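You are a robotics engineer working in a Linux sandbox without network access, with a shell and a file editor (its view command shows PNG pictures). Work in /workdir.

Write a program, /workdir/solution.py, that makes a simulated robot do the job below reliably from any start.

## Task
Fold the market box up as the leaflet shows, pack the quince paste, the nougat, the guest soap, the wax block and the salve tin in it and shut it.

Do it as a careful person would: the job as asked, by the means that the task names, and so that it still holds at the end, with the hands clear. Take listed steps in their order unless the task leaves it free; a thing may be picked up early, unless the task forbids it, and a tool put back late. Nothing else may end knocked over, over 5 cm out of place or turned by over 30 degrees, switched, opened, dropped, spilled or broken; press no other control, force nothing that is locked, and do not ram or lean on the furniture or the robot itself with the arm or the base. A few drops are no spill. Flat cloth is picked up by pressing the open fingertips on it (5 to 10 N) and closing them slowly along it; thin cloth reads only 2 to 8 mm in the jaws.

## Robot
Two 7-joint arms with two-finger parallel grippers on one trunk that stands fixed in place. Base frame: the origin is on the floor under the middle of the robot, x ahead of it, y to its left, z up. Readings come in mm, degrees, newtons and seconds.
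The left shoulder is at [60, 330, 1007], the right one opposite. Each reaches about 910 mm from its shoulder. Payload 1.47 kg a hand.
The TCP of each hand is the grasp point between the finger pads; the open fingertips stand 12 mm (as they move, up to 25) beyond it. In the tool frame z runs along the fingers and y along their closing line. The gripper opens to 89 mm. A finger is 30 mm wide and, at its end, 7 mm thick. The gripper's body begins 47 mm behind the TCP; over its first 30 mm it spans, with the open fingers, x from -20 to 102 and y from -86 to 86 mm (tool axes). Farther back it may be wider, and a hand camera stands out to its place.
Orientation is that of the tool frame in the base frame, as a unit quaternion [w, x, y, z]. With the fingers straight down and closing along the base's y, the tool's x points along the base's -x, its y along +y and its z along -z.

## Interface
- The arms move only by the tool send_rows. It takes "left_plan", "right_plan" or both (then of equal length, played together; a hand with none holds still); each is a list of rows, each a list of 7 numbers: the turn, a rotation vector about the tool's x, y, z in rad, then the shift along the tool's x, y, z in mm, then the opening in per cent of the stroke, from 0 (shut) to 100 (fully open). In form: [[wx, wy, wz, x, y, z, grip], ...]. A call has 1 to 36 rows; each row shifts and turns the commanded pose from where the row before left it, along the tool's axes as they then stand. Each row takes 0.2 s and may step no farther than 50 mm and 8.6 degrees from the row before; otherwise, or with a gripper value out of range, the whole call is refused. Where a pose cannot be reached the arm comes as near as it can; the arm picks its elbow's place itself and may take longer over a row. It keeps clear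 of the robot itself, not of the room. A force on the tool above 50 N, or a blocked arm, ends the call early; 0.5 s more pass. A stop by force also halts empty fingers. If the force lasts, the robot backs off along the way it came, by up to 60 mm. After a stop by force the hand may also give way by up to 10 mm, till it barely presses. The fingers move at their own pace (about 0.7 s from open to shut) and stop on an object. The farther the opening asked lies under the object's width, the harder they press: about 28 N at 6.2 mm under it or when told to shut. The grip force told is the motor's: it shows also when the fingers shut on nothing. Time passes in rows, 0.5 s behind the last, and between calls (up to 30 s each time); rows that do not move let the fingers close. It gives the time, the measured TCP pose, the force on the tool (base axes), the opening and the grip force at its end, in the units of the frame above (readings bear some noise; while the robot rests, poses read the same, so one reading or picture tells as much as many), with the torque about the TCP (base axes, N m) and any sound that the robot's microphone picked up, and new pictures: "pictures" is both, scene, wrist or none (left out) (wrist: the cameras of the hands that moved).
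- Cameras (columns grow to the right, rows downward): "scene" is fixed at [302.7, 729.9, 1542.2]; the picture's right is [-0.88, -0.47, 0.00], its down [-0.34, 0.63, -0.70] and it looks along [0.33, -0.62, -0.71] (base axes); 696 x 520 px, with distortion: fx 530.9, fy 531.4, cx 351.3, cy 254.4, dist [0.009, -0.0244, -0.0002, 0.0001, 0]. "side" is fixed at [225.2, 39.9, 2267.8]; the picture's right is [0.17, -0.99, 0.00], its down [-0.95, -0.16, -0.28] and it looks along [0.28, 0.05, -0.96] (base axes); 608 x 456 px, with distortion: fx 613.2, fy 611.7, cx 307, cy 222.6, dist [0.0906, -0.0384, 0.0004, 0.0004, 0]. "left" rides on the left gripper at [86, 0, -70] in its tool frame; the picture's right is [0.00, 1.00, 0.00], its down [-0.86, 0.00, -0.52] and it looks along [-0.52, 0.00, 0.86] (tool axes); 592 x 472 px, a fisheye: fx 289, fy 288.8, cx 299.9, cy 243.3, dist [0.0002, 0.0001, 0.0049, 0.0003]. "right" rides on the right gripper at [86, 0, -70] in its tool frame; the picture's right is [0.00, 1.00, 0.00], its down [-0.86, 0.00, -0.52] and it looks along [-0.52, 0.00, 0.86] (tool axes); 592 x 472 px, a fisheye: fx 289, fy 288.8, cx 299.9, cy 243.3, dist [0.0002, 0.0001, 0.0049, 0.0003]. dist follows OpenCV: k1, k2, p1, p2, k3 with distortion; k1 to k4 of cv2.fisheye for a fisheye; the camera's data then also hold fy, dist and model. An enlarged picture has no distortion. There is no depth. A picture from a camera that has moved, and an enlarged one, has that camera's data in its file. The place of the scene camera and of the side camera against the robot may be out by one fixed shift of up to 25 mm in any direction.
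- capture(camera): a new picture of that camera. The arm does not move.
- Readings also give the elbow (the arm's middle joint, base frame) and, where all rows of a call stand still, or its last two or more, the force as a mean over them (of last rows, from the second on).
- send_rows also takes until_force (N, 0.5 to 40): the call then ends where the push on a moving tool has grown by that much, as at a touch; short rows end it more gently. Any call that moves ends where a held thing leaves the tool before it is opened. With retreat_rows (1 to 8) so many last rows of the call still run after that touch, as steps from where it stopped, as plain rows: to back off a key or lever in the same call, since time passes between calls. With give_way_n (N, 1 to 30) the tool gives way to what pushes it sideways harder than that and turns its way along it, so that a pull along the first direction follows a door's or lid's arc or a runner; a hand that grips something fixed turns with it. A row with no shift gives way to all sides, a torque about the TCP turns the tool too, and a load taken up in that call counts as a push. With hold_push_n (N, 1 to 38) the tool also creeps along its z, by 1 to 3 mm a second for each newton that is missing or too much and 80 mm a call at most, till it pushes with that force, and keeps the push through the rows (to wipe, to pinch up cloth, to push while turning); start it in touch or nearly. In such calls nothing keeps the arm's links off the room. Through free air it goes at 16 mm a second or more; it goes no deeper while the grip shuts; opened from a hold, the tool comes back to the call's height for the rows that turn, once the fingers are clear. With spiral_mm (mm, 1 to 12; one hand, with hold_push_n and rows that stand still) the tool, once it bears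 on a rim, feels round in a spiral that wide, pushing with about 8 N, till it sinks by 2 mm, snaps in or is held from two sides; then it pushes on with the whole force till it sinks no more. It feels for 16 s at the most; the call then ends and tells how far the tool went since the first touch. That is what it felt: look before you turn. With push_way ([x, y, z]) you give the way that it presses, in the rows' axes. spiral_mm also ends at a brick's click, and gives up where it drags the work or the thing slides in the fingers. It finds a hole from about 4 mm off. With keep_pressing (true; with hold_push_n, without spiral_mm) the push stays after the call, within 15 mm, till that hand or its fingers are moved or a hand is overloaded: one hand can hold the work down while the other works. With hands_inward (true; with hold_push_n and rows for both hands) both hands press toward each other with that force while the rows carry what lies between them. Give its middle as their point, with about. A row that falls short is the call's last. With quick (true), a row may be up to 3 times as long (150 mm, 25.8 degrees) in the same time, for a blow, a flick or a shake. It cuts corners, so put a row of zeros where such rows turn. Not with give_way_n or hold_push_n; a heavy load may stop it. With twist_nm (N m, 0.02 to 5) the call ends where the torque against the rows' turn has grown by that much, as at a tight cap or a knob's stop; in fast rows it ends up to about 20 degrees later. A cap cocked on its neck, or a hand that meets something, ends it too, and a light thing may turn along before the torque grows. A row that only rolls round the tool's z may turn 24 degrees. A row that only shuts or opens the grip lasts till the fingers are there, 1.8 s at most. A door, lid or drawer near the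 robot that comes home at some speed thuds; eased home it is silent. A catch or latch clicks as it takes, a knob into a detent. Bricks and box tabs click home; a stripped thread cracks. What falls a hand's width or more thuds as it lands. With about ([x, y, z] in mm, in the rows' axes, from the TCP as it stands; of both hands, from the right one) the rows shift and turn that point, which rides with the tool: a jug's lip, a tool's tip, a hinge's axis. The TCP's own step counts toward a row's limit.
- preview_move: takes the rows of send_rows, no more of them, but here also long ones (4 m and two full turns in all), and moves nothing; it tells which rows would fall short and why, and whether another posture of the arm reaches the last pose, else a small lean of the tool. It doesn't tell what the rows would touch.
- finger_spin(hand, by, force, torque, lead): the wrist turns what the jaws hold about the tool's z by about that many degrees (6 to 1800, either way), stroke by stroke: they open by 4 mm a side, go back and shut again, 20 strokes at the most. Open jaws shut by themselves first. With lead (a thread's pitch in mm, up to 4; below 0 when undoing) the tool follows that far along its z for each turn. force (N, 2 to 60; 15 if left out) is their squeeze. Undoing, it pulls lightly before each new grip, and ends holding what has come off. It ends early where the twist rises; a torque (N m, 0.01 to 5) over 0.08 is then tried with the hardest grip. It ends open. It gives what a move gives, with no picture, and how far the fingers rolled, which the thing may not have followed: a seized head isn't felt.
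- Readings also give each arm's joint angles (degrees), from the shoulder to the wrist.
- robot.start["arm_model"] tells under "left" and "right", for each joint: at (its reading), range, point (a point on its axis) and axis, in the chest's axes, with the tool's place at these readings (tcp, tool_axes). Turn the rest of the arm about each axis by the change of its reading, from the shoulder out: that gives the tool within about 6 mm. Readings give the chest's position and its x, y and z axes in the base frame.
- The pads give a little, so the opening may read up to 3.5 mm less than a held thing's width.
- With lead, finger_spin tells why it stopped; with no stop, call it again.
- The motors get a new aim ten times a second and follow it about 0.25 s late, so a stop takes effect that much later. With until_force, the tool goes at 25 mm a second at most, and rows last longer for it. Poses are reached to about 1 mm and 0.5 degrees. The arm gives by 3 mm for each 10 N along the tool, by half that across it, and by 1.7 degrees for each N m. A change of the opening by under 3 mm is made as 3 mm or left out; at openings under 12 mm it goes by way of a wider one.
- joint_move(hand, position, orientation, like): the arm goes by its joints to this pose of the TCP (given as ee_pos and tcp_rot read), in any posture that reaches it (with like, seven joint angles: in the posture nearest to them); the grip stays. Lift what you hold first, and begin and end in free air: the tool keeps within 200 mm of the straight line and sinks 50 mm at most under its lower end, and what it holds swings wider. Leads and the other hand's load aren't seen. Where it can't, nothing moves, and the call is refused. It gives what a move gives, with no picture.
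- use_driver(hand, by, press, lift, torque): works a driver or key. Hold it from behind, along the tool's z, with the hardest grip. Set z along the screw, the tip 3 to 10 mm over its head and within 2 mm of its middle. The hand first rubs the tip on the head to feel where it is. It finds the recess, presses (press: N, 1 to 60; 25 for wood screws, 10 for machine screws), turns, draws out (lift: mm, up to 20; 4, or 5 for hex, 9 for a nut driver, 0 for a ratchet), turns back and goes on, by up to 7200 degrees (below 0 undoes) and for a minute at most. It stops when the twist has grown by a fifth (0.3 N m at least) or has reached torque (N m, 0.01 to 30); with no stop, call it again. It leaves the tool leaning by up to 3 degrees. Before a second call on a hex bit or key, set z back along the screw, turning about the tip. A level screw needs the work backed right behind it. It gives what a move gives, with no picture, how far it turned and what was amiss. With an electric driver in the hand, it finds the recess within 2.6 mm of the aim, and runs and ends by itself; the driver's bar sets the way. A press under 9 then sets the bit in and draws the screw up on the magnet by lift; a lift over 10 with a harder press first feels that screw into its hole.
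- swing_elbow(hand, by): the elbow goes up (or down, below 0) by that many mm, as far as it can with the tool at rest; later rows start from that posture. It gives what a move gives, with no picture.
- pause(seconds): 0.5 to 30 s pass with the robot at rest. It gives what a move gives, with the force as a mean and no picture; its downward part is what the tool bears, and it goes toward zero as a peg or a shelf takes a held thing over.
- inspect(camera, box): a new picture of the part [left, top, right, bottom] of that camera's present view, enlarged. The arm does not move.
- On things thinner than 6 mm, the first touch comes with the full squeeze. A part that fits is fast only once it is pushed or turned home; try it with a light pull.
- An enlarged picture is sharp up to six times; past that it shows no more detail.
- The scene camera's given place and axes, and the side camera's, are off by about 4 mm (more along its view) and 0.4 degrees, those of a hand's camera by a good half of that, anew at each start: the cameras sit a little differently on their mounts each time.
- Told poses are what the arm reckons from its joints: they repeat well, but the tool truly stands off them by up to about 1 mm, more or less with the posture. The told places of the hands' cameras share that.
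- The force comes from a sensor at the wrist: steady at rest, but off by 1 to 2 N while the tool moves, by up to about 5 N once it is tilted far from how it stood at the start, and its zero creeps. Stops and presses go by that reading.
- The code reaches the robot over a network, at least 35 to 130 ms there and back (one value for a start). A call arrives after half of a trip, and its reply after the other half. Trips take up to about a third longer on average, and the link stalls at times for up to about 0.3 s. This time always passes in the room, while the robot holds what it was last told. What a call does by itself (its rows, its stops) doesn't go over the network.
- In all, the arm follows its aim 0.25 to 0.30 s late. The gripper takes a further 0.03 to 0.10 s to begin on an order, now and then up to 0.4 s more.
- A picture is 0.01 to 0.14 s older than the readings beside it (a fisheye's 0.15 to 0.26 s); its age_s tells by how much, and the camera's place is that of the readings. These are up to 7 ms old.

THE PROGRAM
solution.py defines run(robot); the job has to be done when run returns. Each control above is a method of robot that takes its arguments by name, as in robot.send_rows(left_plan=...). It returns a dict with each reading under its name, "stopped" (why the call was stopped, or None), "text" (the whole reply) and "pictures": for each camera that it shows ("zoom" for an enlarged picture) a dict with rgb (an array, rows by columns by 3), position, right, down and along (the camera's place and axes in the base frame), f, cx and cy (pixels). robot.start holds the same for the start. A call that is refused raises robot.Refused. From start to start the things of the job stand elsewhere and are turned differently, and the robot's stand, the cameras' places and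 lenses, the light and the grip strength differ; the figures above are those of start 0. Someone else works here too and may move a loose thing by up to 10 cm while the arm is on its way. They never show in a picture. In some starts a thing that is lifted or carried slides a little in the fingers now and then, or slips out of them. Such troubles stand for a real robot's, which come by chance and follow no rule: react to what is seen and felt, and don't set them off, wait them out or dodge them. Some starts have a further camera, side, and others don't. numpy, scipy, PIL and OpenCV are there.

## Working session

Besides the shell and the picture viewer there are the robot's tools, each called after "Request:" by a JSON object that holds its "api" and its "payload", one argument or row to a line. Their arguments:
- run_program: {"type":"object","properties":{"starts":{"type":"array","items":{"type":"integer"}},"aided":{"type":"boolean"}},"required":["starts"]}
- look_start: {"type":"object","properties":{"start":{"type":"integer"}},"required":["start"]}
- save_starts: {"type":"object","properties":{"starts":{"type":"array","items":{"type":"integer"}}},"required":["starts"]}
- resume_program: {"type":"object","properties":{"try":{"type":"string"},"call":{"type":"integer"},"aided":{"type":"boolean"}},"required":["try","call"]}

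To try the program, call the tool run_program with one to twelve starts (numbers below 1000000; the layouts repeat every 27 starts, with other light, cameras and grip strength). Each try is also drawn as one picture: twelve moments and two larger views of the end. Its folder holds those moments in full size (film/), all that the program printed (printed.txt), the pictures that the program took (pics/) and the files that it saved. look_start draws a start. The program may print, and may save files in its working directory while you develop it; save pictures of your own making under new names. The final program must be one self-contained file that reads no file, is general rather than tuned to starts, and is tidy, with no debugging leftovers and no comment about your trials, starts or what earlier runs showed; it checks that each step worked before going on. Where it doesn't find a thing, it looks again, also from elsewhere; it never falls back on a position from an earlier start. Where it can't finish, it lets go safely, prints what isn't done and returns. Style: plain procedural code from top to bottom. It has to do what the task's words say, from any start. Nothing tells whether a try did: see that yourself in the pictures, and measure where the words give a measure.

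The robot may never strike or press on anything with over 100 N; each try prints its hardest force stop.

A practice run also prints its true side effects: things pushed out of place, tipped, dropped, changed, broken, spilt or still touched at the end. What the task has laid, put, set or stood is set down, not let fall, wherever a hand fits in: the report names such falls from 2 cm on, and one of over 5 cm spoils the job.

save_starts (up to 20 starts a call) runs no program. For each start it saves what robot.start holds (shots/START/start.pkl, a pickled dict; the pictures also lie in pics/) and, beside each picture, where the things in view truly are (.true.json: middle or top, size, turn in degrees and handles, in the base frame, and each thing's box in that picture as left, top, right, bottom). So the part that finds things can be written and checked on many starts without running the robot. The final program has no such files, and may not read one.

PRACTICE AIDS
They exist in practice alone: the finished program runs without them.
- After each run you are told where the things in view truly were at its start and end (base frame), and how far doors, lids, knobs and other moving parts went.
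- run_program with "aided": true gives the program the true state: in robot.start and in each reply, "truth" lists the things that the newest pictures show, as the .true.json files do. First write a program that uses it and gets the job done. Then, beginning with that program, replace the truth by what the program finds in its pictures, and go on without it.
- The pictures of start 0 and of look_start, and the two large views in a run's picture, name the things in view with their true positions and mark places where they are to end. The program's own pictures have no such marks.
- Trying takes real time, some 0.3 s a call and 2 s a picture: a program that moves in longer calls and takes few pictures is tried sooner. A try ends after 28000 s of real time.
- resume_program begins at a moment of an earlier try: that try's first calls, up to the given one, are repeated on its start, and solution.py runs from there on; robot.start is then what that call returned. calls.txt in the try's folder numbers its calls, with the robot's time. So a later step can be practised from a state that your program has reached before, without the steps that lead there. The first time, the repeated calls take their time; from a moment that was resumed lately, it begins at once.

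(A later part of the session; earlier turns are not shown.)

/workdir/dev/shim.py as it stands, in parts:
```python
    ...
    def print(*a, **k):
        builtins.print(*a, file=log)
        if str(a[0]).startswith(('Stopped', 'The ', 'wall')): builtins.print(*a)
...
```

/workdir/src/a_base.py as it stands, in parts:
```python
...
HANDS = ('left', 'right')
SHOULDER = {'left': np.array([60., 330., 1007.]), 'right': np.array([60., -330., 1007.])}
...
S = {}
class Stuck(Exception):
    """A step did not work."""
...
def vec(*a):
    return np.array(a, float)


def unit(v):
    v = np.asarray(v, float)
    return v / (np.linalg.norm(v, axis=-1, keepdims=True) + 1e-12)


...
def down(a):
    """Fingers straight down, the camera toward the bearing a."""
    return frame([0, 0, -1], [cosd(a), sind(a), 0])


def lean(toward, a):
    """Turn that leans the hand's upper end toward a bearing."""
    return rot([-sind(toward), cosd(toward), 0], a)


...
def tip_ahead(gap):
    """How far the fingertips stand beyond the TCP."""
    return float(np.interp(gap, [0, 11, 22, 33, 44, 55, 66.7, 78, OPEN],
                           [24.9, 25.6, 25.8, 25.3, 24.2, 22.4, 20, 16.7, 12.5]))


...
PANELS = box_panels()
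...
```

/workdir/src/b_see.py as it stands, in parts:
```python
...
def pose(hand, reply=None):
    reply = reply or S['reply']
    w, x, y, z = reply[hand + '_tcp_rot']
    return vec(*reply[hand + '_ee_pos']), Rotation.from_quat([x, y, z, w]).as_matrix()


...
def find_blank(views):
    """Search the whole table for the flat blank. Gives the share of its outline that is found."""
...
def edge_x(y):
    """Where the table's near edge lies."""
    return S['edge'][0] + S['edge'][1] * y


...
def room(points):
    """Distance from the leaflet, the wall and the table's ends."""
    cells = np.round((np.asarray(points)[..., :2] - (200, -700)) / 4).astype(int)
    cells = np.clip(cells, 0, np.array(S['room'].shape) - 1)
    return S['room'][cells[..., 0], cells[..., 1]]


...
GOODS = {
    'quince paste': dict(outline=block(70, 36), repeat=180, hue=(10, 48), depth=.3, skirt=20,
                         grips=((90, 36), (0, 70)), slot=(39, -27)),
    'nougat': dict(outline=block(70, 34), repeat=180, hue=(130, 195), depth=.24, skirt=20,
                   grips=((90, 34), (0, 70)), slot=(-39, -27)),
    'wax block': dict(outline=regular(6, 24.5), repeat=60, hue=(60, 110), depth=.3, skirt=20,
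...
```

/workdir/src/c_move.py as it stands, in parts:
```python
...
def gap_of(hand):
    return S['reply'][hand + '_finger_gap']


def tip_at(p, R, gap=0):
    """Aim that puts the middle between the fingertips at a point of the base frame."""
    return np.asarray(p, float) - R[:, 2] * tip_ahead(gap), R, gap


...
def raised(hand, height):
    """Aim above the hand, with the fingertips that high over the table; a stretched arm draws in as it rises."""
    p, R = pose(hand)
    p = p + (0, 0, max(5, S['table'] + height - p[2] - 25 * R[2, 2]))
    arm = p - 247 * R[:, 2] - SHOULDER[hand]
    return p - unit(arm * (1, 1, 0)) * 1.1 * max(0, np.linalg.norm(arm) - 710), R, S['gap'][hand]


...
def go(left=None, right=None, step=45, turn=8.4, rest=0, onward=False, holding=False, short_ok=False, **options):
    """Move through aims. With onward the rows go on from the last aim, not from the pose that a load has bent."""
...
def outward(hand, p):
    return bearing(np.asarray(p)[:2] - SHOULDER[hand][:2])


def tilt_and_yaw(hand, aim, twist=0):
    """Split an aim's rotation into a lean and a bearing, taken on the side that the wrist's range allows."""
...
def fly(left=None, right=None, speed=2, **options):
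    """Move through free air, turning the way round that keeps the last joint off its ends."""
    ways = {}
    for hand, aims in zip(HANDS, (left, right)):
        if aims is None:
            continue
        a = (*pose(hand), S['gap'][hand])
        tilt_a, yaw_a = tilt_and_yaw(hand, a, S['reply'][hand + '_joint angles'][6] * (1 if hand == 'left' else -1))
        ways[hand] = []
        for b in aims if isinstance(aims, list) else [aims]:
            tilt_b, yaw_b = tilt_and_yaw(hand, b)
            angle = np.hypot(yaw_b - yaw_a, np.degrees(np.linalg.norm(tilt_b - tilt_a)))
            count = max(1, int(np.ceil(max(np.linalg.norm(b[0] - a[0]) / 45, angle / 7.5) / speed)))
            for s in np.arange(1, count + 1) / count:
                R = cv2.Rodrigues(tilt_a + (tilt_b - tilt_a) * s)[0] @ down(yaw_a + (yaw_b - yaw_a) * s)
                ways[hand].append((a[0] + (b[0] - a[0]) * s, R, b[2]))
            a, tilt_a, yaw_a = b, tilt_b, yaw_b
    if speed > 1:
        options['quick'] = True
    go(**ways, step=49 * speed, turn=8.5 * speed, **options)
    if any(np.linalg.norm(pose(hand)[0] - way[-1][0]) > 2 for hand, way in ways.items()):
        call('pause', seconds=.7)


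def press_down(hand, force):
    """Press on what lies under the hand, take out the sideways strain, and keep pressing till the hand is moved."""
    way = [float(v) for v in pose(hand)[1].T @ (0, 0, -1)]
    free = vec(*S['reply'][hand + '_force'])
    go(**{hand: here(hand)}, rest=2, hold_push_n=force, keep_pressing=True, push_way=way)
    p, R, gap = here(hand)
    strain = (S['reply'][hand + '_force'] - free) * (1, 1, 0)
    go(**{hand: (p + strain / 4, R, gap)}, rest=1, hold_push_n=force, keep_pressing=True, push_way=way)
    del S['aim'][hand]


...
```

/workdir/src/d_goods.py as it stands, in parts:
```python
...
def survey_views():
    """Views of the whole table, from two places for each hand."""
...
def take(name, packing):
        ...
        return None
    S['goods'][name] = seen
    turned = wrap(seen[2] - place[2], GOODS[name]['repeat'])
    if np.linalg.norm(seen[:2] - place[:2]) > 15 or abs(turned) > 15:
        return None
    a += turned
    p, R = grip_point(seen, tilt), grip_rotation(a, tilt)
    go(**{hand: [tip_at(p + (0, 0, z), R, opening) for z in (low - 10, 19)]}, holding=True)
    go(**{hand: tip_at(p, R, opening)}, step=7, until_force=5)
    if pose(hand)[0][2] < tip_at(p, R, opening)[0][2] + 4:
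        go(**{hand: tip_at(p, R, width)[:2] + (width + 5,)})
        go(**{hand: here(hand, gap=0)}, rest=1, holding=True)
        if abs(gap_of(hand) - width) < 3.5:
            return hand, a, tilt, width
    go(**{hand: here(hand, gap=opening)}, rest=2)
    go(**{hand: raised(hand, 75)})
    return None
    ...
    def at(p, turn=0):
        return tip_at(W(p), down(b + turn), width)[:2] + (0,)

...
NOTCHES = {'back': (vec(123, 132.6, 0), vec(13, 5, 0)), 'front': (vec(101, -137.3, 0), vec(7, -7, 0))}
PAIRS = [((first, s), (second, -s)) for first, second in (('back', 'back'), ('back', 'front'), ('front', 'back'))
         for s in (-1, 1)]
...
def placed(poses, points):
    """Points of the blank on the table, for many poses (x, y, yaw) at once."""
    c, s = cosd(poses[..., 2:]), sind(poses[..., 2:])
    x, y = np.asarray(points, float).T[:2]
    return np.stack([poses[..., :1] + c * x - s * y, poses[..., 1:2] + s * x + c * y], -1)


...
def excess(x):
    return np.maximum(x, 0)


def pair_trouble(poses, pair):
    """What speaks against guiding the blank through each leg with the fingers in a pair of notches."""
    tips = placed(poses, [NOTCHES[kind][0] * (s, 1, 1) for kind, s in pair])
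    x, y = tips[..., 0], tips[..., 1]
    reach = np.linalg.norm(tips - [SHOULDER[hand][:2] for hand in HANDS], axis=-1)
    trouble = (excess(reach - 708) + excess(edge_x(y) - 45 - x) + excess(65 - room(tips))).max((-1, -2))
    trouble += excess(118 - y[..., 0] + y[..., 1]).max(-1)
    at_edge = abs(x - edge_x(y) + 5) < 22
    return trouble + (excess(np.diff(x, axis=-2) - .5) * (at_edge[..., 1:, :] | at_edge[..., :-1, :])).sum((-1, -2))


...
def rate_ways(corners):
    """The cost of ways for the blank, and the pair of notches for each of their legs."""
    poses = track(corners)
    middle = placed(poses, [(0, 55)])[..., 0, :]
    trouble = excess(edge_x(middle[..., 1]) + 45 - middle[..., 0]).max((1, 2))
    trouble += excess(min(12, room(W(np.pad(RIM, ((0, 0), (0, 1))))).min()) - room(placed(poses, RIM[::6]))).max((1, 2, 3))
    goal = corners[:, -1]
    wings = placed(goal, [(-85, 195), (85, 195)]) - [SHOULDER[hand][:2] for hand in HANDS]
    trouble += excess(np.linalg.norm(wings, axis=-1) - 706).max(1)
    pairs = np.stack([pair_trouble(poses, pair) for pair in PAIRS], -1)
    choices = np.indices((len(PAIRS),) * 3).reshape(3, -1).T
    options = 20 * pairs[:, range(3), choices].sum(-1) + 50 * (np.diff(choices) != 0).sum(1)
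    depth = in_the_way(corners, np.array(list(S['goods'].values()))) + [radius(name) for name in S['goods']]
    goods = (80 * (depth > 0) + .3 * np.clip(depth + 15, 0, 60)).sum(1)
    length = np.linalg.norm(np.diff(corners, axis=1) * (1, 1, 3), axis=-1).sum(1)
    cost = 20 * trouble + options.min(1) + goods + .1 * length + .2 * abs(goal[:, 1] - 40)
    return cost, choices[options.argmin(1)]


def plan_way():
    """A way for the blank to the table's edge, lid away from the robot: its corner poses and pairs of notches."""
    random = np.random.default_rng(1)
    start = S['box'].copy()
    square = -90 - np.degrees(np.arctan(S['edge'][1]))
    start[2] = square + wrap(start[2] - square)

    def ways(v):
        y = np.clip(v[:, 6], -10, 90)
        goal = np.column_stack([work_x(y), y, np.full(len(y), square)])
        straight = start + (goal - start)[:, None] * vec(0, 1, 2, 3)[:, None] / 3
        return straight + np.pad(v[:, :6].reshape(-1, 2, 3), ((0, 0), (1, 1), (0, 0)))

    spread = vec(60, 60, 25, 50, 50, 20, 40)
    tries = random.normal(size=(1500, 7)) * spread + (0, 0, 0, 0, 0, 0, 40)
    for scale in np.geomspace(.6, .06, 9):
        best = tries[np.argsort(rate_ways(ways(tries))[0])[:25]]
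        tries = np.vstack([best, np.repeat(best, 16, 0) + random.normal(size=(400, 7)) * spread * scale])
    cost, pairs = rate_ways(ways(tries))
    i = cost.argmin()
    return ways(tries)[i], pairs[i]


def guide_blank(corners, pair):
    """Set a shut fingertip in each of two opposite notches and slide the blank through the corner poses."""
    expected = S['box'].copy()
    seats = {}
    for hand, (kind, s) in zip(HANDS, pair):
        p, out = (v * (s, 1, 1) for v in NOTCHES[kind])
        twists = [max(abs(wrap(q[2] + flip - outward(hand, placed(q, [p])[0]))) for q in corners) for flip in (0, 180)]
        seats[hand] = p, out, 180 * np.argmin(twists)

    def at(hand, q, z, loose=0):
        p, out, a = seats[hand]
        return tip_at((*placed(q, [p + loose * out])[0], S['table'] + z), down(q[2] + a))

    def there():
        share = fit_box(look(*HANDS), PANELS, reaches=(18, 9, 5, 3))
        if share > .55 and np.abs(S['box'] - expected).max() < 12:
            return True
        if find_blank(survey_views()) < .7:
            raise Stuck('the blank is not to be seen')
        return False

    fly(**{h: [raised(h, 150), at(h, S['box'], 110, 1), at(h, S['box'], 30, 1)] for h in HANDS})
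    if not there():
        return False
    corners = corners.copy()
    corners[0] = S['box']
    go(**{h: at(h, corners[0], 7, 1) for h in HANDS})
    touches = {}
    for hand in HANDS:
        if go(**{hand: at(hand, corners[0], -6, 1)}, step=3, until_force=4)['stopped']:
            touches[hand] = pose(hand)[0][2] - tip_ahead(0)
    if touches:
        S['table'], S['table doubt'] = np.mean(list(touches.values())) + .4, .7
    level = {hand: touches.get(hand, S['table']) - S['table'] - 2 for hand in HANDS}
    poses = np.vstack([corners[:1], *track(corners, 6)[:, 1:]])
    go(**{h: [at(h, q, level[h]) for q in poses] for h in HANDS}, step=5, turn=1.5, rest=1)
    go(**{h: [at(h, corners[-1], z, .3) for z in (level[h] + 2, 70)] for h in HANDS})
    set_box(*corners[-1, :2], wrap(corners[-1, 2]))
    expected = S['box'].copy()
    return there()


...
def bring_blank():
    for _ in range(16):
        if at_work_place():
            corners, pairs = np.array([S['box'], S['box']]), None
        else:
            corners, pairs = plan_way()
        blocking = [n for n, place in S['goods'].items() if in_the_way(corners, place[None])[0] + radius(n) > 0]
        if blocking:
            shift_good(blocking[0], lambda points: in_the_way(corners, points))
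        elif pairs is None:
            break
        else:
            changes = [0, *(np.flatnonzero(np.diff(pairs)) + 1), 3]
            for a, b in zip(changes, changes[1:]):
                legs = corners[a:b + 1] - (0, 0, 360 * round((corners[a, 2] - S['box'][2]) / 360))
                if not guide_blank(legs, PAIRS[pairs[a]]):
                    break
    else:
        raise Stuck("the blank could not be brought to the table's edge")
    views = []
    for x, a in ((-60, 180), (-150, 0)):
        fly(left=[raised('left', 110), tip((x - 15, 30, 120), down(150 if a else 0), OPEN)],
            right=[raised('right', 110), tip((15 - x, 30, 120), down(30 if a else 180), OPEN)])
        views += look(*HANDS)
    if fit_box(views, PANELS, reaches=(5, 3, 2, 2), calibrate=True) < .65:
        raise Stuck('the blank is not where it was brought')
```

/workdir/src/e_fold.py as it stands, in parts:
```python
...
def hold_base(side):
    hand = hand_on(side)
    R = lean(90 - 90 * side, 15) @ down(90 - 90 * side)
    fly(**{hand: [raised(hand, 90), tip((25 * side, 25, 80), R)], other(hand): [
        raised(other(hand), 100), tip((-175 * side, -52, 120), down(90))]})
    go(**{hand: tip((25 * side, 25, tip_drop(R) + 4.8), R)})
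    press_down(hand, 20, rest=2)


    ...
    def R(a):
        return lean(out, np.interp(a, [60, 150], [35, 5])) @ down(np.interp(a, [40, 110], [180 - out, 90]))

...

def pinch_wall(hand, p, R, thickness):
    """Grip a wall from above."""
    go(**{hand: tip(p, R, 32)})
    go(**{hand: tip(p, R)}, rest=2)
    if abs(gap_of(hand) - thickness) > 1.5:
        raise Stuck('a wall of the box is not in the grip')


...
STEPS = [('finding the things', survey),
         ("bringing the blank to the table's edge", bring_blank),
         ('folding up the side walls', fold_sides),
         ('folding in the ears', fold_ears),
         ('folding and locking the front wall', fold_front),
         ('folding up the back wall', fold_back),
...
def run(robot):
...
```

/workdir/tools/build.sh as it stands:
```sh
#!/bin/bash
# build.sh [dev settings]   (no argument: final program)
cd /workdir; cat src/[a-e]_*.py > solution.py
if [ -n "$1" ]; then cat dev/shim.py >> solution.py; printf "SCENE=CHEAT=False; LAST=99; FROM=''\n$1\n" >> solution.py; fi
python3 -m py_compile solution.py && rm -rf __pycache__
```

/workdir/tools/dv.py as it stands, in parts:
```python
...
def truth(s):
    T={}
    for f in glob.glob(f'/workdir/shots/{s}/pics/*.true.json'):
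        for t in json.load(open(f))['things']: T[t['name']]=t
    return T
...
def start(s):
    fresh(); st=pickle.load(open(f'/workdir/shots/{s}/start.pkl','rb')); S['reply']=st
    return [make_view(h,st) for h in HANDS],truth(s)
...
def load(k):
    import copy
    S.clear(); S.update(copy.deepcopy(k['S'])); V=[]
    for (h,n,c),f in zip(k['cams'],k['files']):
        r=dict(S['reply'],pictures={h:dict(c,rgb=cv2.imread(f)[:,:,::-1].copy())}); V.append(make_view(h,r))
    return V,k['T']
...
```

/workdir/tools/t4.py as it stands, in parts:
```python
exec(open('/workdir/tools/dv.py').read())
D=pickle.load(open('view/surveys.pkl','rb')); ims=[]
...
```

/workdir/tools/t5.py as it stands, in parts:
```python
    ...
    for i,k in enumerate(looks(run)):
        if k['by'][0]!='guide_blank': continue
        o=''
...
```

```bash
cd /workdir && sed -i 's/press_down(hand, 20, rest=2)/press_down(hand, 20)/' src/e_fold.py; for s in 0 11 5 12; do echo "-- $s"; grep -h "fit there\|find_blank\|guide_blank L.*F.*R.*F" runs/042_start$s/log.txt | grep -v "[,\[]\(2[5-9]\|3[0-9]\|6[0-9]\|7[0-9]\|[5-8]\)\] F" | sed 's/   fit there//; s/z7[0-9.]* //; s/ g0.0//g; s/guide_blank//; s/tilt0//' | cut -c1-100; done; tail -12 runs/042_start12/log.txt | grep '^#' | cut -c1-150; cat tools/kin.py
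```

```text
-- 0
   fit find_blank L1 0.99 [599.8, 13.7, -31.4] moved [-0.2, 0.7, -0.5] err(1.2,1.5,-0.4)  
 L4 0.98 [598.5, 13.2, -31.3] moved [-1.3, -0.5, 0.1] err(0.4,0.4,-0.3)  
#25 50s  L[-127,144,0] F[0,-1,5] R[-32,-194,0] F[4,0,7] 
#26 55s  L[-122,137,1] F[-1,2,6] R[-110,-217,-3] F[0,0,0] 
 L5 0.92 [493.1, 36.4, -65.9] moved [8.7, 6.8, 3.0] err(-0.8,1.6,0.1)  
 L6 0.95 [493.1, 34.7, -65.9] moved [-0.0, -1.6, 0.0] err(0.7,0.9,0.1)  
#37 74s  L[-90,113,-1] F[-1,1,5] R[134,16,2] F[0,3,7] 
 L7 0.96 [434.9, 35.3, -86.1] moved [8.0, -4.7, 3.7] err(0.8,1.9,-0.1)  
 L8 0.98 [434.4, 35.0, -86.1] moved [-0.5, -0.3, 0.0] err(1.1,1.3,-0.1)  
#47 89s  L[-117,133,-1] F[2,1,4] R[127,118,0] F[2,1,5] 
 L9 0.98 [428.8, 37.5, -89.1] moved [1.9, -2.4, 0.8] err(0.6,1.8,-0.1)  
-- 11
   fit find_blank L1 0.99 [487.2, -110.8, 12.0] moved [-1.7, -1.0, 0.0] err(-2.7,0.7,0.0)  
 L2 0.84 [489.2, -111.8, 12.1] moved [2.0, -1.0, 0.1] err(-0.9,-0.6,0.1)  
#14 34s  L[173,68,0] F[-2,3,6] R[-167,-17,-3] F[0,0,1] 
#15 37s  L[177,60,0] F[-1,4,6] R[-171,8,-3] F[0,0,0] 
 L3 0.75 [470.7, -83.7, -23.1] moved [-5.7, -13.1, 6.7] err(1.3,-1.3,-0.1)  
   fit find_blank L5 1.00 [467.6, -82.5, -23.2] moved [-0.7, -0.2, -0.0] err(-2.0,-1.4,-0.2)  
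 L6 0.82 [470.9, -80.3, -23.1] moved [3.3, 2.2, 0.1] err(0.2,1.9,-0.1)  
#33 68s  L[-93,218,0] F[-3,-3,7] R[-45,-129,-1] F[3,-2,9] 
#34 69s  L[-89,223,0] F[-3,-3,7] R[-58,-126,-1] F[5,-2,9] 
 L7 0.84 [431.9, -12.5, -56.9] moved [3.2, 2.4, 1.3] err(0.4,3.2,0.1)  
 L8 1.00 [431.1, -12.9, -56.9] moved [-0.8, -0.3, 0.0] err(0.2,2.4,0.1)  
#45 89s  L[-96,177,0] F[-3,-3,7] R[112,45,1] F[1,3,8] 
 L9 0.96 [392.9, 24.4, -86.0] moved [-2.2, -15.6, 4.1] err(0.8,2.8,0.0)  
   fit find_blank L11 1.00 [388.6, 24.4, -86.0] moved [0.2, 0.3, -0.0] err(0.5,-1.5,-0.0)  
 L12 0.99 [392.9, 24.9, -86.0] moved [4.4, 0.5, 0.0] err(0.3,2.9,-0.0)  
#64 119s  L[-126,143,0] F[1,-3,5] R[117,126,-1] F[3,-2,6] 
 L13 0.94 [392.5, 29.2, -87.5] moved [-2.6, -10.7, 2.6] err(0.8,2.5,0.5)  
-- 5
   fit find_blank L1 0.99 [503.0, -55.9, 15.9] moved [-1.3, -4.3, 0.1] err(1.4,-2.4,-0.1)  
 L2 0.78 [500.8, -52.2, 16.3] moved [-2.2, 3.7, 0.4] err(0.3,1.8,0.3)  
#13 33s  L[159,23,2] F[1,4,9] R[-188,-29,-1] F[1,-2,8] 
#14 34s  L[157,9,2] F[1,2,7] R[-195,-17,-2] F[0,-2,3] 
 L3 0.74 [483.0, -62.4, -22.9] moved [8.6, -8.3, 6.6] err(-1.9,2.0,0.1)  
 L4 0.81 [485.4, -64.8, -22.7] moved [2.4, -2.4, 0.2] err(1.2,0.7,0.3)  
#25 53s  L[-120,218,0] F[-7,0,12] R[63,53,1] F[1,3,7] 
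#26 58s  L[-46,227,0] F[-4,1,6] R[52,2,2] F[2,2,7] 
 L5 0.23 [396.9, 26.7, -86.0] moved [-2.1, -12.2, 3.9] err(-17.8,0.4,-4.0)  
   fit find_blank L7 0.99 [402.0, 5.6, -81.4] moved [0.0, -0.2, 0.0] err(3.8,2.5,0.6)  
 L8 0.97 [399.8, 12.4, -81.5] moved [-2.2, 6.8, -0.1] err(-3.2,1.3,0.5)  
#43 84s  L[-129,152,0] F[1,-3,5] R[114,119,1] F[2,2,7] 
 L9 0.88 [395.3, 26.9, -85.3] moved [-3.6, -13.4, 4.6] err(-3.8,0.6,-0.3)  
   fit find_blank L11 0.99 [397.5, 19.6, -85.3] moved [0.3, -0.2, -0.0] err(3.6,2.1,-0.3)  
 L12 0.93 [395.1, 26.7, -85.4] moved [-2.3, 7.2, -0.1] err(-3.7,0.5,-0.4)  
#59 110s  L[-123,147,0] F[2,-1,4] R[121,129,-1] F[2,2,4] 
 L13 0.83 [397.0, 30.2, -86.9] moved [-1.9, -10.1, 2.9] err(-4.2,1.2,0.1)  
-- 12
   fit find_blank L1 0.99 [653.2, 72.3, 31.1] moved [1.1, -2.1, 0.2] err(-0.7,-1.5,0.1)  
 L6 0.83 [651.3, 74.0, 31.3] moved [-1.9, 1.6, 0.2] err(-1.5,0.9,0.3)  
#36 61s  L[177,105,0] F[-2,3,5] R[-157,3,1] F[0,-4,10] 
#37 65s  L[183,86,0] F[1,3,5] R[-170,77,-4] F[-1,-2,4] 
 L7 0.20 [607.6, 134.6, -15.2] moved [3.2, -18.2, 2.5] err(-6.5,-0.5,-5.2)  
   fit find_blank L9 0.99 [614.0, 133.2, -9.6] moved [-1.0, 0.4, -0.0] err(0.1,-0.8,0.4)  
 L10 0.86 [613.8, 133.5, -9.2] moved [-0.2, 0.4, 0.3] err(-0.1,-0.5,0.8)  
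#55 96s  L[-102,70,2] F[0,3,8] R[33,-253,0] F[2,2,4] 
#56 103s  L[-83,-22,2] F[-1,3,9] R[-49,-371,-1] F[2,4,7] 
 L11 0.86 [535.4, -40.7, -40.1] moved [9.8, 14.9, 3.4] err(0.6,-1.6,-0.1)  
   fit find_blank L13 0.94 [536.7, -41.3, -40.2] moved [0.3, -0.3, -0.0] err(2.0,-1.3,-0.2)  
 L14 0.88 [535.5, -40.0, -39.9] moved [-1.2, 1.3, 0.3] err(0.3,-1.1,0.1)  
#72 128s  L[-94,164,0] F[-2,-2,6] R[52,-156,-3] F[0,0,0] 
 L15 0.87 [532.4, -28.0, -53.1] moved [1.5, 2.7, 2.1] err(-0.1,-1.9,-0.1)  
#78 135s withdraw L[-136,138,30] F[1,0,0] g14.1 
#79 137s withdraw L[-374,153,240] F[1,0,0] g0.0 
#80 139s withdraw R[136,133,110] F[0,0,0] g14.1 
#81 143s withdraw R[207,-283,239] F[0,0,0] g0.0 
import pickle,numpy as np
from scipy.spatial.transform import Rotation as Rot
M=pickle.load(open('/workdir/shots/0/start.pkl','rb'))['arm_model']
def rod(a,t):
    K=np.array([[0,-a[2],a[1]],[a[2],0,-a[0]],[-a[1],a[0],0]]); return np.eye(3)+np.sin(t)*K+(1-np.cos(t))*K@K
def fk(h,q,chest=np.array([0,0,1007.])):
    m=M[h]; R=np.eye(3); t=chest.copy(); P=[]; A=[]
    for i in range(7):
        a=np.array(m['axis'][i]); p=np.array(m['point'][i]); P.append(R@p+t); A.append(R@a)
        Q=rod(a/np.linalg.norm(a),np.radians(q[i]-m['at'][i])); t=t+R@(p-Q@p); R=R@Q
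    return R@np.array(m['tcp'])+t,R@np.array(m['tool_axes']).T,np.array(P),np.array(A)
```

```bash
cd /workdir && python3 - <<'E'
p='src/d_goods.py'; s=open(p).read()
def rep(a,b):
    global s
    assert s.count(a)>=1,a
    s=s.replace(a,b)
rep("excess(reach - 708)","excess(reach - 695)")
rep("""    choices = np.indices((len(PAIRS),) * 3).reshape(3, -1).T
    options = 20 * pairs[:, range(3), choices].sum(-1) + 50 * (np.diff(choices) != 0).sum(1)
""","""    choices = np.indices((len(PAIRS),) * 3 + (1,)).reshape(4, -1).T
    options = 20 * pairs[:, range(4), choices].sum(-1) + 50 * (np.diff(choices) != 0).sum(1)
""")
rep("""        straight = start + (goal - start)[:, None] * vec(0, 1, 2, 3)[:, None] / 3
        return straight + np.pad(v[:, :6].reshape(-1, 2, 3), ((0, 0), (1, 1), (0, 0)))
""","""        straight = start + (goal + (22, 0, 0) - start)[:, None] * vec(0, 1, 2, 3)[:, None] / 3
        return np.hstack([straight + np.pad(v[:, :6].reshape(-1, 2, 3), ((0, 0), (1, 1), (0, 0))), goal[:, None]])
""")
rep('''"""A way for the blank to the table's edge, lid away from the robot: its corner poses and pairs of notches."""''',
'''"""A way for the blank to the table's edge, ending with a straight pull: its corner poses and pairs of notches."""''')
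rep("""            changes = [0, *(np.flatnonzero(np.diff(pairs)) + 1), 3]
            for a, b in zip(changes, changes[1:]):
                legs = corners[a:b + 1] - (0, 0, 360 * round((corners[a, 2] - S['box'][2]) / 360))
                if not guide_blank(legs, PAIRS[pairs[a]]):
                    break
""","""            legs = np.argmax(np.r_[pairs, -1] != pairs[0])
            guide_blank(corners[:legs + 1], PAIRS[pairs[0]])
""")
a=s.index("    def there():"); b=s.index("    go(**{h: at(h, corners[0], 7, 1)")
s=s[:a]+'''    fly(**{h: [raised(h, 150), at(h, corners[0], 110, 1), at(h, corners[0], 30, 1)] for h in HANDS})
    if not see_blank() or np.abs(S['box'] - expected).max() > 12:
        return
    corners = corners.copy()
    corners[0] += S['box'] - expected
'''+s[b:]
rep("""    expected = S['box'].copy()
    return there()
""","""    see_blank()
""")
rep('''def guide_blank''','''def see_blank():
    """Whether the hands see the blank about where it should be; if not, it is looked for afresh."""
    if fit_box(look(*HANDS), PANELS, reaches=(20, 14, 8, 5, 3)) > .6:
        return True
    if find_blank(survey_views()) < .7:
        raise Stuck('the blank is not to be seen')
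    return False


def guide_blank''')
rep("step=5, turn=1.5, rest=1","step=7, turn=2, rest=1")
open(p,'w').write(s)
E
cat > tools/dry.py <<'E'
# dry run of the whole program on a mock robot: catches Python errors and refused rows; reports arm strain
exec(open('/workdir/tools/dv.py').read())
import inspect
D=pickle.load(open('/workdir/view/surveys.pkl','rb'))
class Mock:
    class Refused(Exception): pass
    def __init__(s,k):
        s.start=pickle.load(open(f'/workdir/shots/{k}/start.pkl','rb')); s.r={a:b for a,b in s.start.items() if a!='pictures'}; s.n=0; s.rows=0; s.worst={}
    def reply(s,**k): s.n+=1; return dict(s.r,stopped=None,text='',**k)
    def pause(s,seconds): s.r['t']+=seconds; return s.reply()
    def capture(s,camera): return dict(stopped=None,text='',pictures=s.start['pictures'])
    def send_rows(s,left_plan=None,right_plan=None,quick=False,**o):
        assert set(o)<={'until_force','hold_push_n','keep_pressing','push_way','pictures'},o
        k=3 if quick else 1
        for h,pl in zip(HANDS,(left_plan,right_plan)):
            if pl is None: continue
            assert 1<=len(pl)<=36; p,R=pose(h,s.r); n=len(pl)
            for w in pl:
                assert np.linalg.norm(w[3:6])<=50*k and np.degrees(np.linalg.norm(w[:3]))<=8.6*k and 0<=w[6]<=100,w
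                p=p+R@w[3:6]; R=R@cv2.Rodrigues(np.array(w[:3]))[0]
                d=np.linalg.norm(p-247*R[:,2]-SHOULDER[h])
                if d>718:
                    f=[x.function for x in inspect.stack()[1:6] if x.function not in('go','fly','call')][0]; s.worst[f+h[0]]=max(s.worst.get(f+h[0],0),round(d))
            q=Rotation.from_matrix(R).as_quat(); s.r[h+'_ee_pos']=p; s.r[h+'_tcp_rot']=[q[3],*q[:3]]; s.r[h+'_finger_gap']=w[6]*.888
            tl,yaw=tilt_and_yaw(h,(p,R)); s.r[h+'_joint angles']=[0]*6+[(yaw-outward(h,p-247*R[:,2]))*(1 if h=='left' else -1)]
        s.r['t']+=.5+.2*n
        return s.reply()
def gap_of(hand):
    g=S['reply'][hand+'_finger_gap']; v=sys._getframe(1).f_locals
    return g if g>0 else v.get('width',v.get('thickness',8))
def look(*hands): S['robot'].n+=len(hands); return []
def fit_box(*a,**k): return .9
def look_at(name,*a,**k): return S['goods'][name]
def survey():
    S.update({a:b for a,b in D[K].items() if a in('box','edge','room')}); T=truth(K)
    S['goods']={n:vec(*T[n]['centre'][:2],T[n]['yaw']) if n in T else vec(600,-400,0) for n in GOODS}
STEPS[0]=(STEPS[0][0],survey)
exec(open('/workdir/tools/dry_extra.py').read())
for K in map(int,sys.argv[1:]):
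    m=Mock(K); print(K,end=' '); run(m); print('   calls',m.n,'t %.0f'%m.r['t'],m.worst)
E
touch tools/dry_extra.py; python3 tools/dry.py 0 2 12 20 5
```

```text
0 The box is folded, packed and shut.
   calls 229 t 333 {}
2 The box is folded, packed and shut.
   calls 230 t 338 {}
12 The box is folded, packed and shut.
   calls 250 t 356 {}
20 The box is folded, packed and shut.
   calls 265 t 371 {'guide_blankl': 742}
5 The box is folded, packed and shut.
   calls 239 t 348 {}
```

```bash
cd /workdir && python3 - <<'E'
p='src/d_goods.py'; s=open(p).read()
def rep(a,b):
    global s
    assert s.count(a)>=1,a
    s=s.replace(a,b)
rep('''def pair_trouble(poses, pair):
    """What speaks against guiding the blank through each leg with the fingers in a pair of notches."""
    tips = placed(poses, [NOTCHES[kind][0] * (s, 1, 1) for kind, s in pair])
    x, y = tips[..., 0], tips[..., 1]
    reach = np.linalg.norm(tips - [SHOULDER[hand][:2] for hand in HANDS], axis=-1)
    trouble = (excess(reach - 695) + ''','''def stretch(poses, pair):
    """For both hands: how far a notch is out of easy reach, and how much of a lean across the blank makes up for it."""
    arms = placed(poses, [NOTCHES[kind][0] * (s, 1, 1) for kind, s in pair]) - [SHOULDER[h][:2] for h in HANDS]
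    sideways = placed(poses * (0, 0, 1), [(s, 0) for _, s in pair])
    return excess(np.linalg.norm(arms, axis=-1) - 690), excess((unit(arms) * sideways).sum(-1))


def pair_trouble(poses, pair):
    """What speaks against guiding the blank through each leg with the fingers in a pair of notches."""
    tips = placed(poses, [NOTCHES[kind][0] * (s, 1, 1) for kind, s in pair])
    x, y = tips[..., 0], tips[..., 1]
    short, gain = stretch(poses, pair)
    trouble = (excess(short - 60 * gain ** 2 - 5) + .03 * short + ''')
rep('''    def at(hand, q, z, loose=0):
        p, out, a = seats[hand]
        return tip_at((*placed(q, [p + loose * out])[0], S['table'] + z), down(q[2] + a))
''','''    def at(hand, q, z, loose=0):
        p, out, a = seats[hand]
        short, gain = (v[HANDS.index(hand)] for v in stretch(q, pair))
        R = lean(q[2] + 90 + 90 * np.sign(p[0]), min(short / 4, 15 * gain)) @ down(q[2] + a)
        return tip_at((*placed(q, [p + loose * out])[0], S['table'] + z + 11.5 * abs(R[2, 0])), R)
''')
rep("touches[hand] = pose(hand)[0][2] - tip_ahead(0)","touches[hand] = S['table'] + pose(hand)[0][2] - at(hand, corners[0], 0, 1)[0][2]")
rep("short + excess(edge_x(y) - 45 - x) + excess(65 - room(tips))).max((-1, -2))","short + excess(edge_x(y) - 45 - x)\n               + excess(65 - room(tips))).max((-1, -2))")
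open(p,'w').write(s)
E
python3 tools/dry.py $(seq 0 6) $(seq 8 26) | paste - - | sed 's/The box is folded, packed and shut.//' | awk '{printf "%s | ", $0} NR%3==0{print ""}'; python3 tools/t4.py 2 4 20 17 9 24 | cut -c1-150
```

```text
0 	   calls 229 t 333 {} | 1 	   calls 231 t 340 {} | 2 	   calls 230 t 339 {} | 
3 	   calls 248 t 354 {} | 4 	   calls 220 t 326 {} | 5 	   calls 239 t 348 {} | 
6 	   calls 248 t 351 {} | 8 	   calls 249 t 356 {} | 9 	   calls 256 t 362 {'fold_flapr': 719} | 
10 	   calls 230 t 337 {} | 11 	   calls 220 t 317 {} | 12 	   calls 248 t 351 {} | 
13 	   calls 229 t 333 {} | 14 	   calls 238 t 350 {} | 15 	   calls 238 t 344 {} | 
16 	   calls 247 t 348 {} | 17 	   calls 275 t 385 {'fold_flapr': 722} | 18 	   calls 230 t 329 {} | 
19 	   calls 248 t 358 {} | 20 	   calls 257 t 363 {} | 21 	   calls 239 t 339 {} | 
22 	   calls 220 t 321 {} | 23 	   calls 248 t 359 {} | 24 	   calls 257 t 368 {} | 
25 	   calls 229 t 334 {} | 26 	   calls 220 t 319 {} | 2 0.8s cost 695 [5 4 0 0] [[536, 91, -173], [473, 78, -147], [447, 14, -90], [425, 14, -90]] [] far []
4 0.8s cost 386 [2 0 0 0] [[392, 41, -43], [378, 56, -50], [417, 35, -90], [395, 35, -90]] [] far []
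20 0.8s cost 259 [3 2 0 0] [[593, -36, -17], [508, -31, -58], [528, 34, -92], [506, 34, -92]] ['q'] far ['q', 's', 'g']
17 0.7s cost 139 [2 2 0 0] [[603, 19, -15], [527, -87, -41], [539, -10, -91], [517, -10, -91]] [] far ['w', 's', 'g']
9 0.8s cost 161 [3 2 0 0] [[593, 46, -18], [502, -20, -51], [533, 39, -90], [511, 39, -90]] [] far ['q', 's']
24 0.7s cost 343 [3 2 0 0] [[508, -83, -18], [444, -3, -64], [447, 38, -91], [425, 38, -91]] ['q', 'w'] far ['g']
```

```bash
cd /workdir && tools/build.sh "SCENE=CHEAT=True"
```

```text
(no output)
```

Request:
{"api": "run_program", "payload": {
  "starts": [0,4,20],
  "aided": true
}}

```text
start 0: the program ran to its end; ended at 226 s after 135 calls; force stops 1, the hardest at 52 N; side effects: none; picture: runs/043_start0/film.png
truly, at the start (base frame, mm): market box middle [598.0, 13.0, 741.0], turned -31.0 degrees; quince paste middle [572.0, -224.0, 750.0], turned 167.0 degrees; market box inside top [599.0, 14.0, 742.0], turned -31.0 degrees; nougat middle [752.0, -178.0, 750.0], turned -158.0 degrees; guest soap middle [674.0, -334.0, 750.0], turned 112.0 degrees; wax block middle [673.0, 368.0, 750.0], turned 31.0 degrees; salve tin middle [662.0, 502.0, 750.0], turned 63.0 degrees; market box left side middle [503.0, 71.0, 741.0], turned to -0.0 degrees (shut 90.0, open 0.0); market box left back ear middle [553.0, 152.0, 741.0], turned to 0.0 degrees (shut 90.0, open 0.0); market box left front ear middle [452.0, -12.0, 741.0], turned to -0.0 degrees (shut 90.0, open 0.0); market box left lid wing middle [611.0, 229.0, 741.0], turned to 0.0 degrees (shut 90.0, open 0.0); market box back wall middle [648.0, 95.0, 741.0], turned to -0.0 degrees (shut 90.0, open 0.0); market box front wall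 middle [548.0, -69.0, 741.0], turned to -0.0 degrees (shut 90.0, open 0.0); market box lid middle [696.0, 173.0, 741.0], turned to 0.0 degrees (shut 90.0, open 0.0); market box wall top middle [533.0, -93.0, 741.0], turned to -0.0 degrees (shut 90.0, open 0.0); market box inner wall middle [519.0, -117.0, 741.0], turned to -0.0 degrees (shut 90.0, open 0.0)
truly, at the end (base frame, mm): market box middle [453.0, 34.0, 741.0], turned -133.0 degrees; quince paste middle [572.0, -248.0, 750.0], turned -171.0 degrees; market box inside top [454.0, 33.0, 743.0], turned -133.0 degrees; nougat middle [752.0, -178.0, 750.0], turned -158.0 degrees; guest soap middle [674.0, -334.0, 750.0], turned 112.0 degrees; wax block middle [673.0, 368.0, 750.0], turned 31.0 degrees; salve tin middle [662.0, 502.0, 750.0], turned 63.0 degrees; market box left front ear middle [448.0, 130.0, 775.0], turned to 86.2 degrees (shut 90.0, open 0.0); market box inner wall middle [355.0, 124.0, 792.0], turned to -0.0 degrees (shut 90.0, open 0.0); market box right lid wing middle [525.0, -170.0, 742.0], turned to 1.1 degrees (shut 90.0, open 0.0); market box wall top middle [371.0, 109.0, 775.0], turned to 0.0 degrees (shut 90.0, open 0.0); market box left side middle [518.0, 103.0, 765.0], turned to 70.1 degrees (shut 90.0, open 0.0); market box front wall middle [387.0, 95.0, 757.0], turned to 39.0 degrees (shut 90.0, open 0.0); market box right back ear middle [458.0, -64.0, 774.0], turned to 87.3 degrees (shut 90.0, open 0.0); market box lid flap middle [656.0, -152.0, 741.0], turned to 0.0 degrees (shut 90.0, open 0.0); market box right side middle [389.0, -36.0, 765.0], turned to 70.6 degrees (shut 90.0, open 0.0)
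truly, parts that move: market box left side turns from 90 (shut) to 0 (open) degrees: -0 at the start, -0.1 to 137.7 on the way, 70.1 at the end; market box left back ear turns from 90 (shut) to 0 (open) degrees: 0 at the start, -3.3 to 168 on the way, 86.1 at the end; market box left front ear turns from 90 (shut) to 0 (open) degrees: -0 at the start, -3.3 to 166.8 on the way, 86.2 at the end; market box left lid wing turns from 90 (shut) to 0 (open) degrees: 0 at the start, -0.1 to 1.4 on the way, 1.4 at the end; market box back wall turns from 90 (shut) to 0 (open) degrees: -0 at the start, -0.2 to 1.7 on the way, 0 at the end; market box front wall turns from 90 (shut) to 0 (open) degrees: -0 at the start, -0.8 to 40.5 on the way, 39 at the end; market box lid turns from 90 (shut) to 0 (open) degrees: 0 at the start, 0 to 0.1 on the way, 0 at the end; market box wall top turns from 90 (shut) to 0 (open) degrees: -0 at the start, -0.1 to -0 on the way, 0 at the end
Stopped: stopped in row 9 (right hand): the force on the tool passed its limit at 52 N (the readings are from after the stop); the commanded pose is now the measured one. Not done: folding and locking the front wall, folding up the back wall, folding the lid's flap, folding the lid's wings, setting the box back on the table, packing the goods, shutting the box.
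wall 743 sim 226

start 4: the program ran to its end; ended at 96 s after 50 calls; force stops 1, the hardest at 50 N; side effects: none; picture: runs/043_start4/film.png
truly, at the start (base frame, mm): market box middle [500.0, 12.0, 741.0], turned -22.0 degrees; quince paste middle [724.0, -295.0, 750.0], turned 87.0 degrees; market box inside top [501.0, 14.0, 742.0], turned -22.0 degrees; nougat middle [466.0, -339.0, 750.0], turned 140.0 degrees; guest soap middle [578.0, -221.0, 750.0], turned 100.0 degrees; wax block middle [705.0, 308.0, 750.0], turned -176.0 degrees; salve tin middle [568.0, 497.0, 750.0], turned -128.0 degrees; market box left back ear middle [433.0, 143.0, 741.0], turned to 0.0 degrees (shut 90.0, open 0.0); market box left lid wing middle [478.0, 227.0, 741.0], turned to 0.0 degrees (shut 90.0, open 0.0); market box inner wall middle [443.0, -128.0, 741.0], turned to -0.0 degrees (shut 90.0, open 0.0); market box wall top middle [453.0, -103.0, 741.0], turned to -0.0 degrees (shut 90.0, open 0.0); market box front wall middle [464.0, -77.0, 741.0], turned to -0.0 degrees (shut 90.0, open 0.0); market box left side middle [397.0, 54.0, 741.0], turned to -0.0 degrees (shut 90.0, open 0.0); market box back wall middle [536.0, 101.0, 741.0], turned to -0.0 degrees (shut 90.0, open 0.0); market box lid middle [571.0, 186.0, 741.0], turned to 0.0 degrees (shut 90.0, open 0.0); market box right front ear middle [567.0, -120.0, 741.0], turned to -0.0 degrees (shut 90.0, open 0.0)
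truly, at the end (base frame, mm): market box middle [400.0, 39.0, 741.0], turned -88.0 degrees; quince paste middle [724.0, -295.0, 750.0], turned 87.0 degrees; market box inside top [401.0, 39.0, 742.0], turned -88.0 degrees; nougat middle [466.0, -339.0, 750.0], turned 140.0 degrees; guest soap middle [578.0, -221.0, 750.0], turned 100.0 degrees; wax block middle [705.0, 308.0, 750.0], turned -176.0 degrees; salve tin middle [568.0, 497.0, 750.0], turned -128.0 degrees; market box left side middle [396.0, 150.0, 741.0], turned to 0.1 degrees (shut 90.0, open 0.0); market box left back ear middle [492.0, 153.0, 741.0], turned to 0.1 degrees (shut 90.0, open 0.0); market box left front ear middle [299.0, 147.0, 741.0], turned to 0.0 degrees (shut 90.0, open 0.0); market box left lid wing middle [587.0, 146.0, 741.0], turned to -0.0 degrees (shut 90.0, open 0.0); market box right side middle [403.0, -73.0, 741.0], turned to 0.0 degrees (shut 90.0, open 0.0); market box right back ear middle [499.0, -70.0, 741.0], turned to 0.0 degrees (shut 90.0, open 0.0); market box right front ear middle [306.0, -76.0, 741.0], turned to 0.0 degrees (shut 90.0, open 0.0); market box back wall middle [496.0, 42.0, 741.0], turned to 0.0 degrees (shut 90.0, open 0.0); market box right lid wing middle [594.0, -57.0, 741.0], turned to 0.0 degrees (shut 90.0, open 0.0)
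truly, parts that move: market box left back ear turns from 90 (shut) to 0 (open) degrees: 0 at the start, -0.2 to 0.1 on the way, 0.1 at the end; market box left lid wing turns from 90 (shut) to 0 (open) degrees: 0 at the start, -0.1 to 0 on the way, -0 at the end; market box inner wall turns from 90 (shut) to 0 (open) degrees: -0 at the start, -0 to -0 on the way, -0 at the end; market box wall top turns from 90 (shut) to 0 (open) degrees: -0 at the start, -0.1 to -0 on the way, -0.1 at the end; market box front wall turns from 90 (shut) to 0 (open) degrees: -0 at the start, -0.1 to -0 on the way, -0.1 at the end; market box left side turns from 90 (shut) to 0 (open) degrees: -0 at the start, -0 to 0.1 on the way, 0.1 at the end; market box back wall turns from 90 (shut) to 0 (open) degrees: -0 at the start, -0.2 to 0.1 on the way, 0 at the end; market box lid turns from 90 (shut) to 0 (open) degrees: 0 at the start, 0 to 0.1 on the way, 0.1 at the end
Stopped: stopped in row 6 (right hand): the force on the tool passed its limit at 50 N (the readings are from after the stop); the commanded pose is now the measured one. Not done: folding up the side walls, folding in the ears, folding and locking the front wall, folding up the back wall, folding the lid's flap, folding the lid's wings, setting the box back on the table, packing the goods, shutting the box.
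wall 292 sim 96

start 20: the program ran to its end; ended at 194 s after 142 calls; force stops 0; side effects: none; picture: runs/043_start20/film.png
truly, at the start (base frame, mm): market box middle [619.0, -78.0, 741.0], turned 4.0 degrees; quince paste middle [655.0, -290.0, 750.0], turned -158.0 degrees; market box inside top [619.0, -76.0, 742.0], turned 4.0 degrees; nougat middle [726.0, -388.0, 750.0], turned 97.0 degrees; guest soap middle [780.0, -294.0, 750.0], turned -112.0 degrees; wax block middle [674.0, 285.0, 750.0], turned 173.0 degrees; salve tin middle [833.0, 276.0, 750.0], turned 157.0 degrees
truly, at the end (base frame, mm): market box middle [619.0, -78.0, 741.0], turned 4.0 degrees; quince paste middle [655.0, -290.0, 750.0], turned -158.0 degrees; market box inside top [619.0, -76.0, 742.0], turned 4.0 degrees; nougat middle [726.0, -388.0, 750.0], turned 97.0 degrees; guest soap middle [780.0, -294.0, 750.0], turned -112.0 degrees; wax block middle [682.0, 266.0, 750.0], turned 173.0 degrees; salve tin middle [833.0, 276.0, 750.0], turned 157.0 degrees; market box left front ear middle [515.0, -183.0, 741.0], turned to -0.0 degrees (shut 90.0, open 0.0); market box lid flap middle [599.0, 196.0, 741.0], turned to 0.0 degrees (shut 90.0, open 0.0); market box inner wall middle [630.0, -229.0, 741.0], turned to -0.0 degrees (shut 90.0, open 0.0); market box wall top middle [628.0, -202.0, 741.0], turned to -0.0 degrees (shut 90.0, open 0.0); market box left lid wing middle [504.0, 105.0, 741.0], turned to 0.0 degrees (shut 90.0, open 0.0); market box front wall middle [626.0, -174.0, 741.0], turned to -0.0 degrees (shut 90.0, open 0.0); market box left side middle [508.0, -86.0, 741.0], turned to -0.0 degrees (shut 90.0, open 0.0);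 market box lid middle [605.0, 109.0, 741.0], turned to 0.0 degrees (shut 90.0, open 0.0); market box left back ear middle [501.0, 9.0, 741.0], turned to 0.0 degrees (shut 90.0, open 0.0)
truly, parts that move: market box inner wall turns from 90 (shut) to 0 (open) degrees: -0 at the start, -0 to -0 on the way, -0 at the end; market box wall top turns from 90 (shut) to 0 (open) degrees: -0 at the start, -0 to -0 on the way, -0 at the end; market box lid flap turns from 90 (shut) to 0 (open) degrees: 0 at the start, 0 to 0 on the way, 0 at the end; market box front wall turns from 90 (shut) to 0 (open) degrees: -0 at the start, -0 to -0 on the way, -0 at the end; market box lid turns from 90 (shut) to 0 (open) degrees: 0 at the start, 0 to 0 on the way, 0 at the end; market box left front ear turns from 90 (shut) to 0 (open) degrees: -0 at the start, -0 to -0 on the way, -0 at the end; market box left side turns from 90 (shut) to 0 (open) degrees: -0 at the start, -0 to -0 on the way, -0 at the end; market box right lid wing turns from 90 (shut) to 0 (open) degrees: 0 at the start, 0 to 0 on the way, 0 at the end
Stopped: the blank could not be brought to the table's edge. Not done: bringing the blank to the table's edge, folding up the side walls, folding in the ears, folding and locking the front wall, folding up the back wall, folding the lid's flap, folding the lid's wings, setting the box back on the table, packing the goods, shutting the box.
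wall 447 sim 194
```

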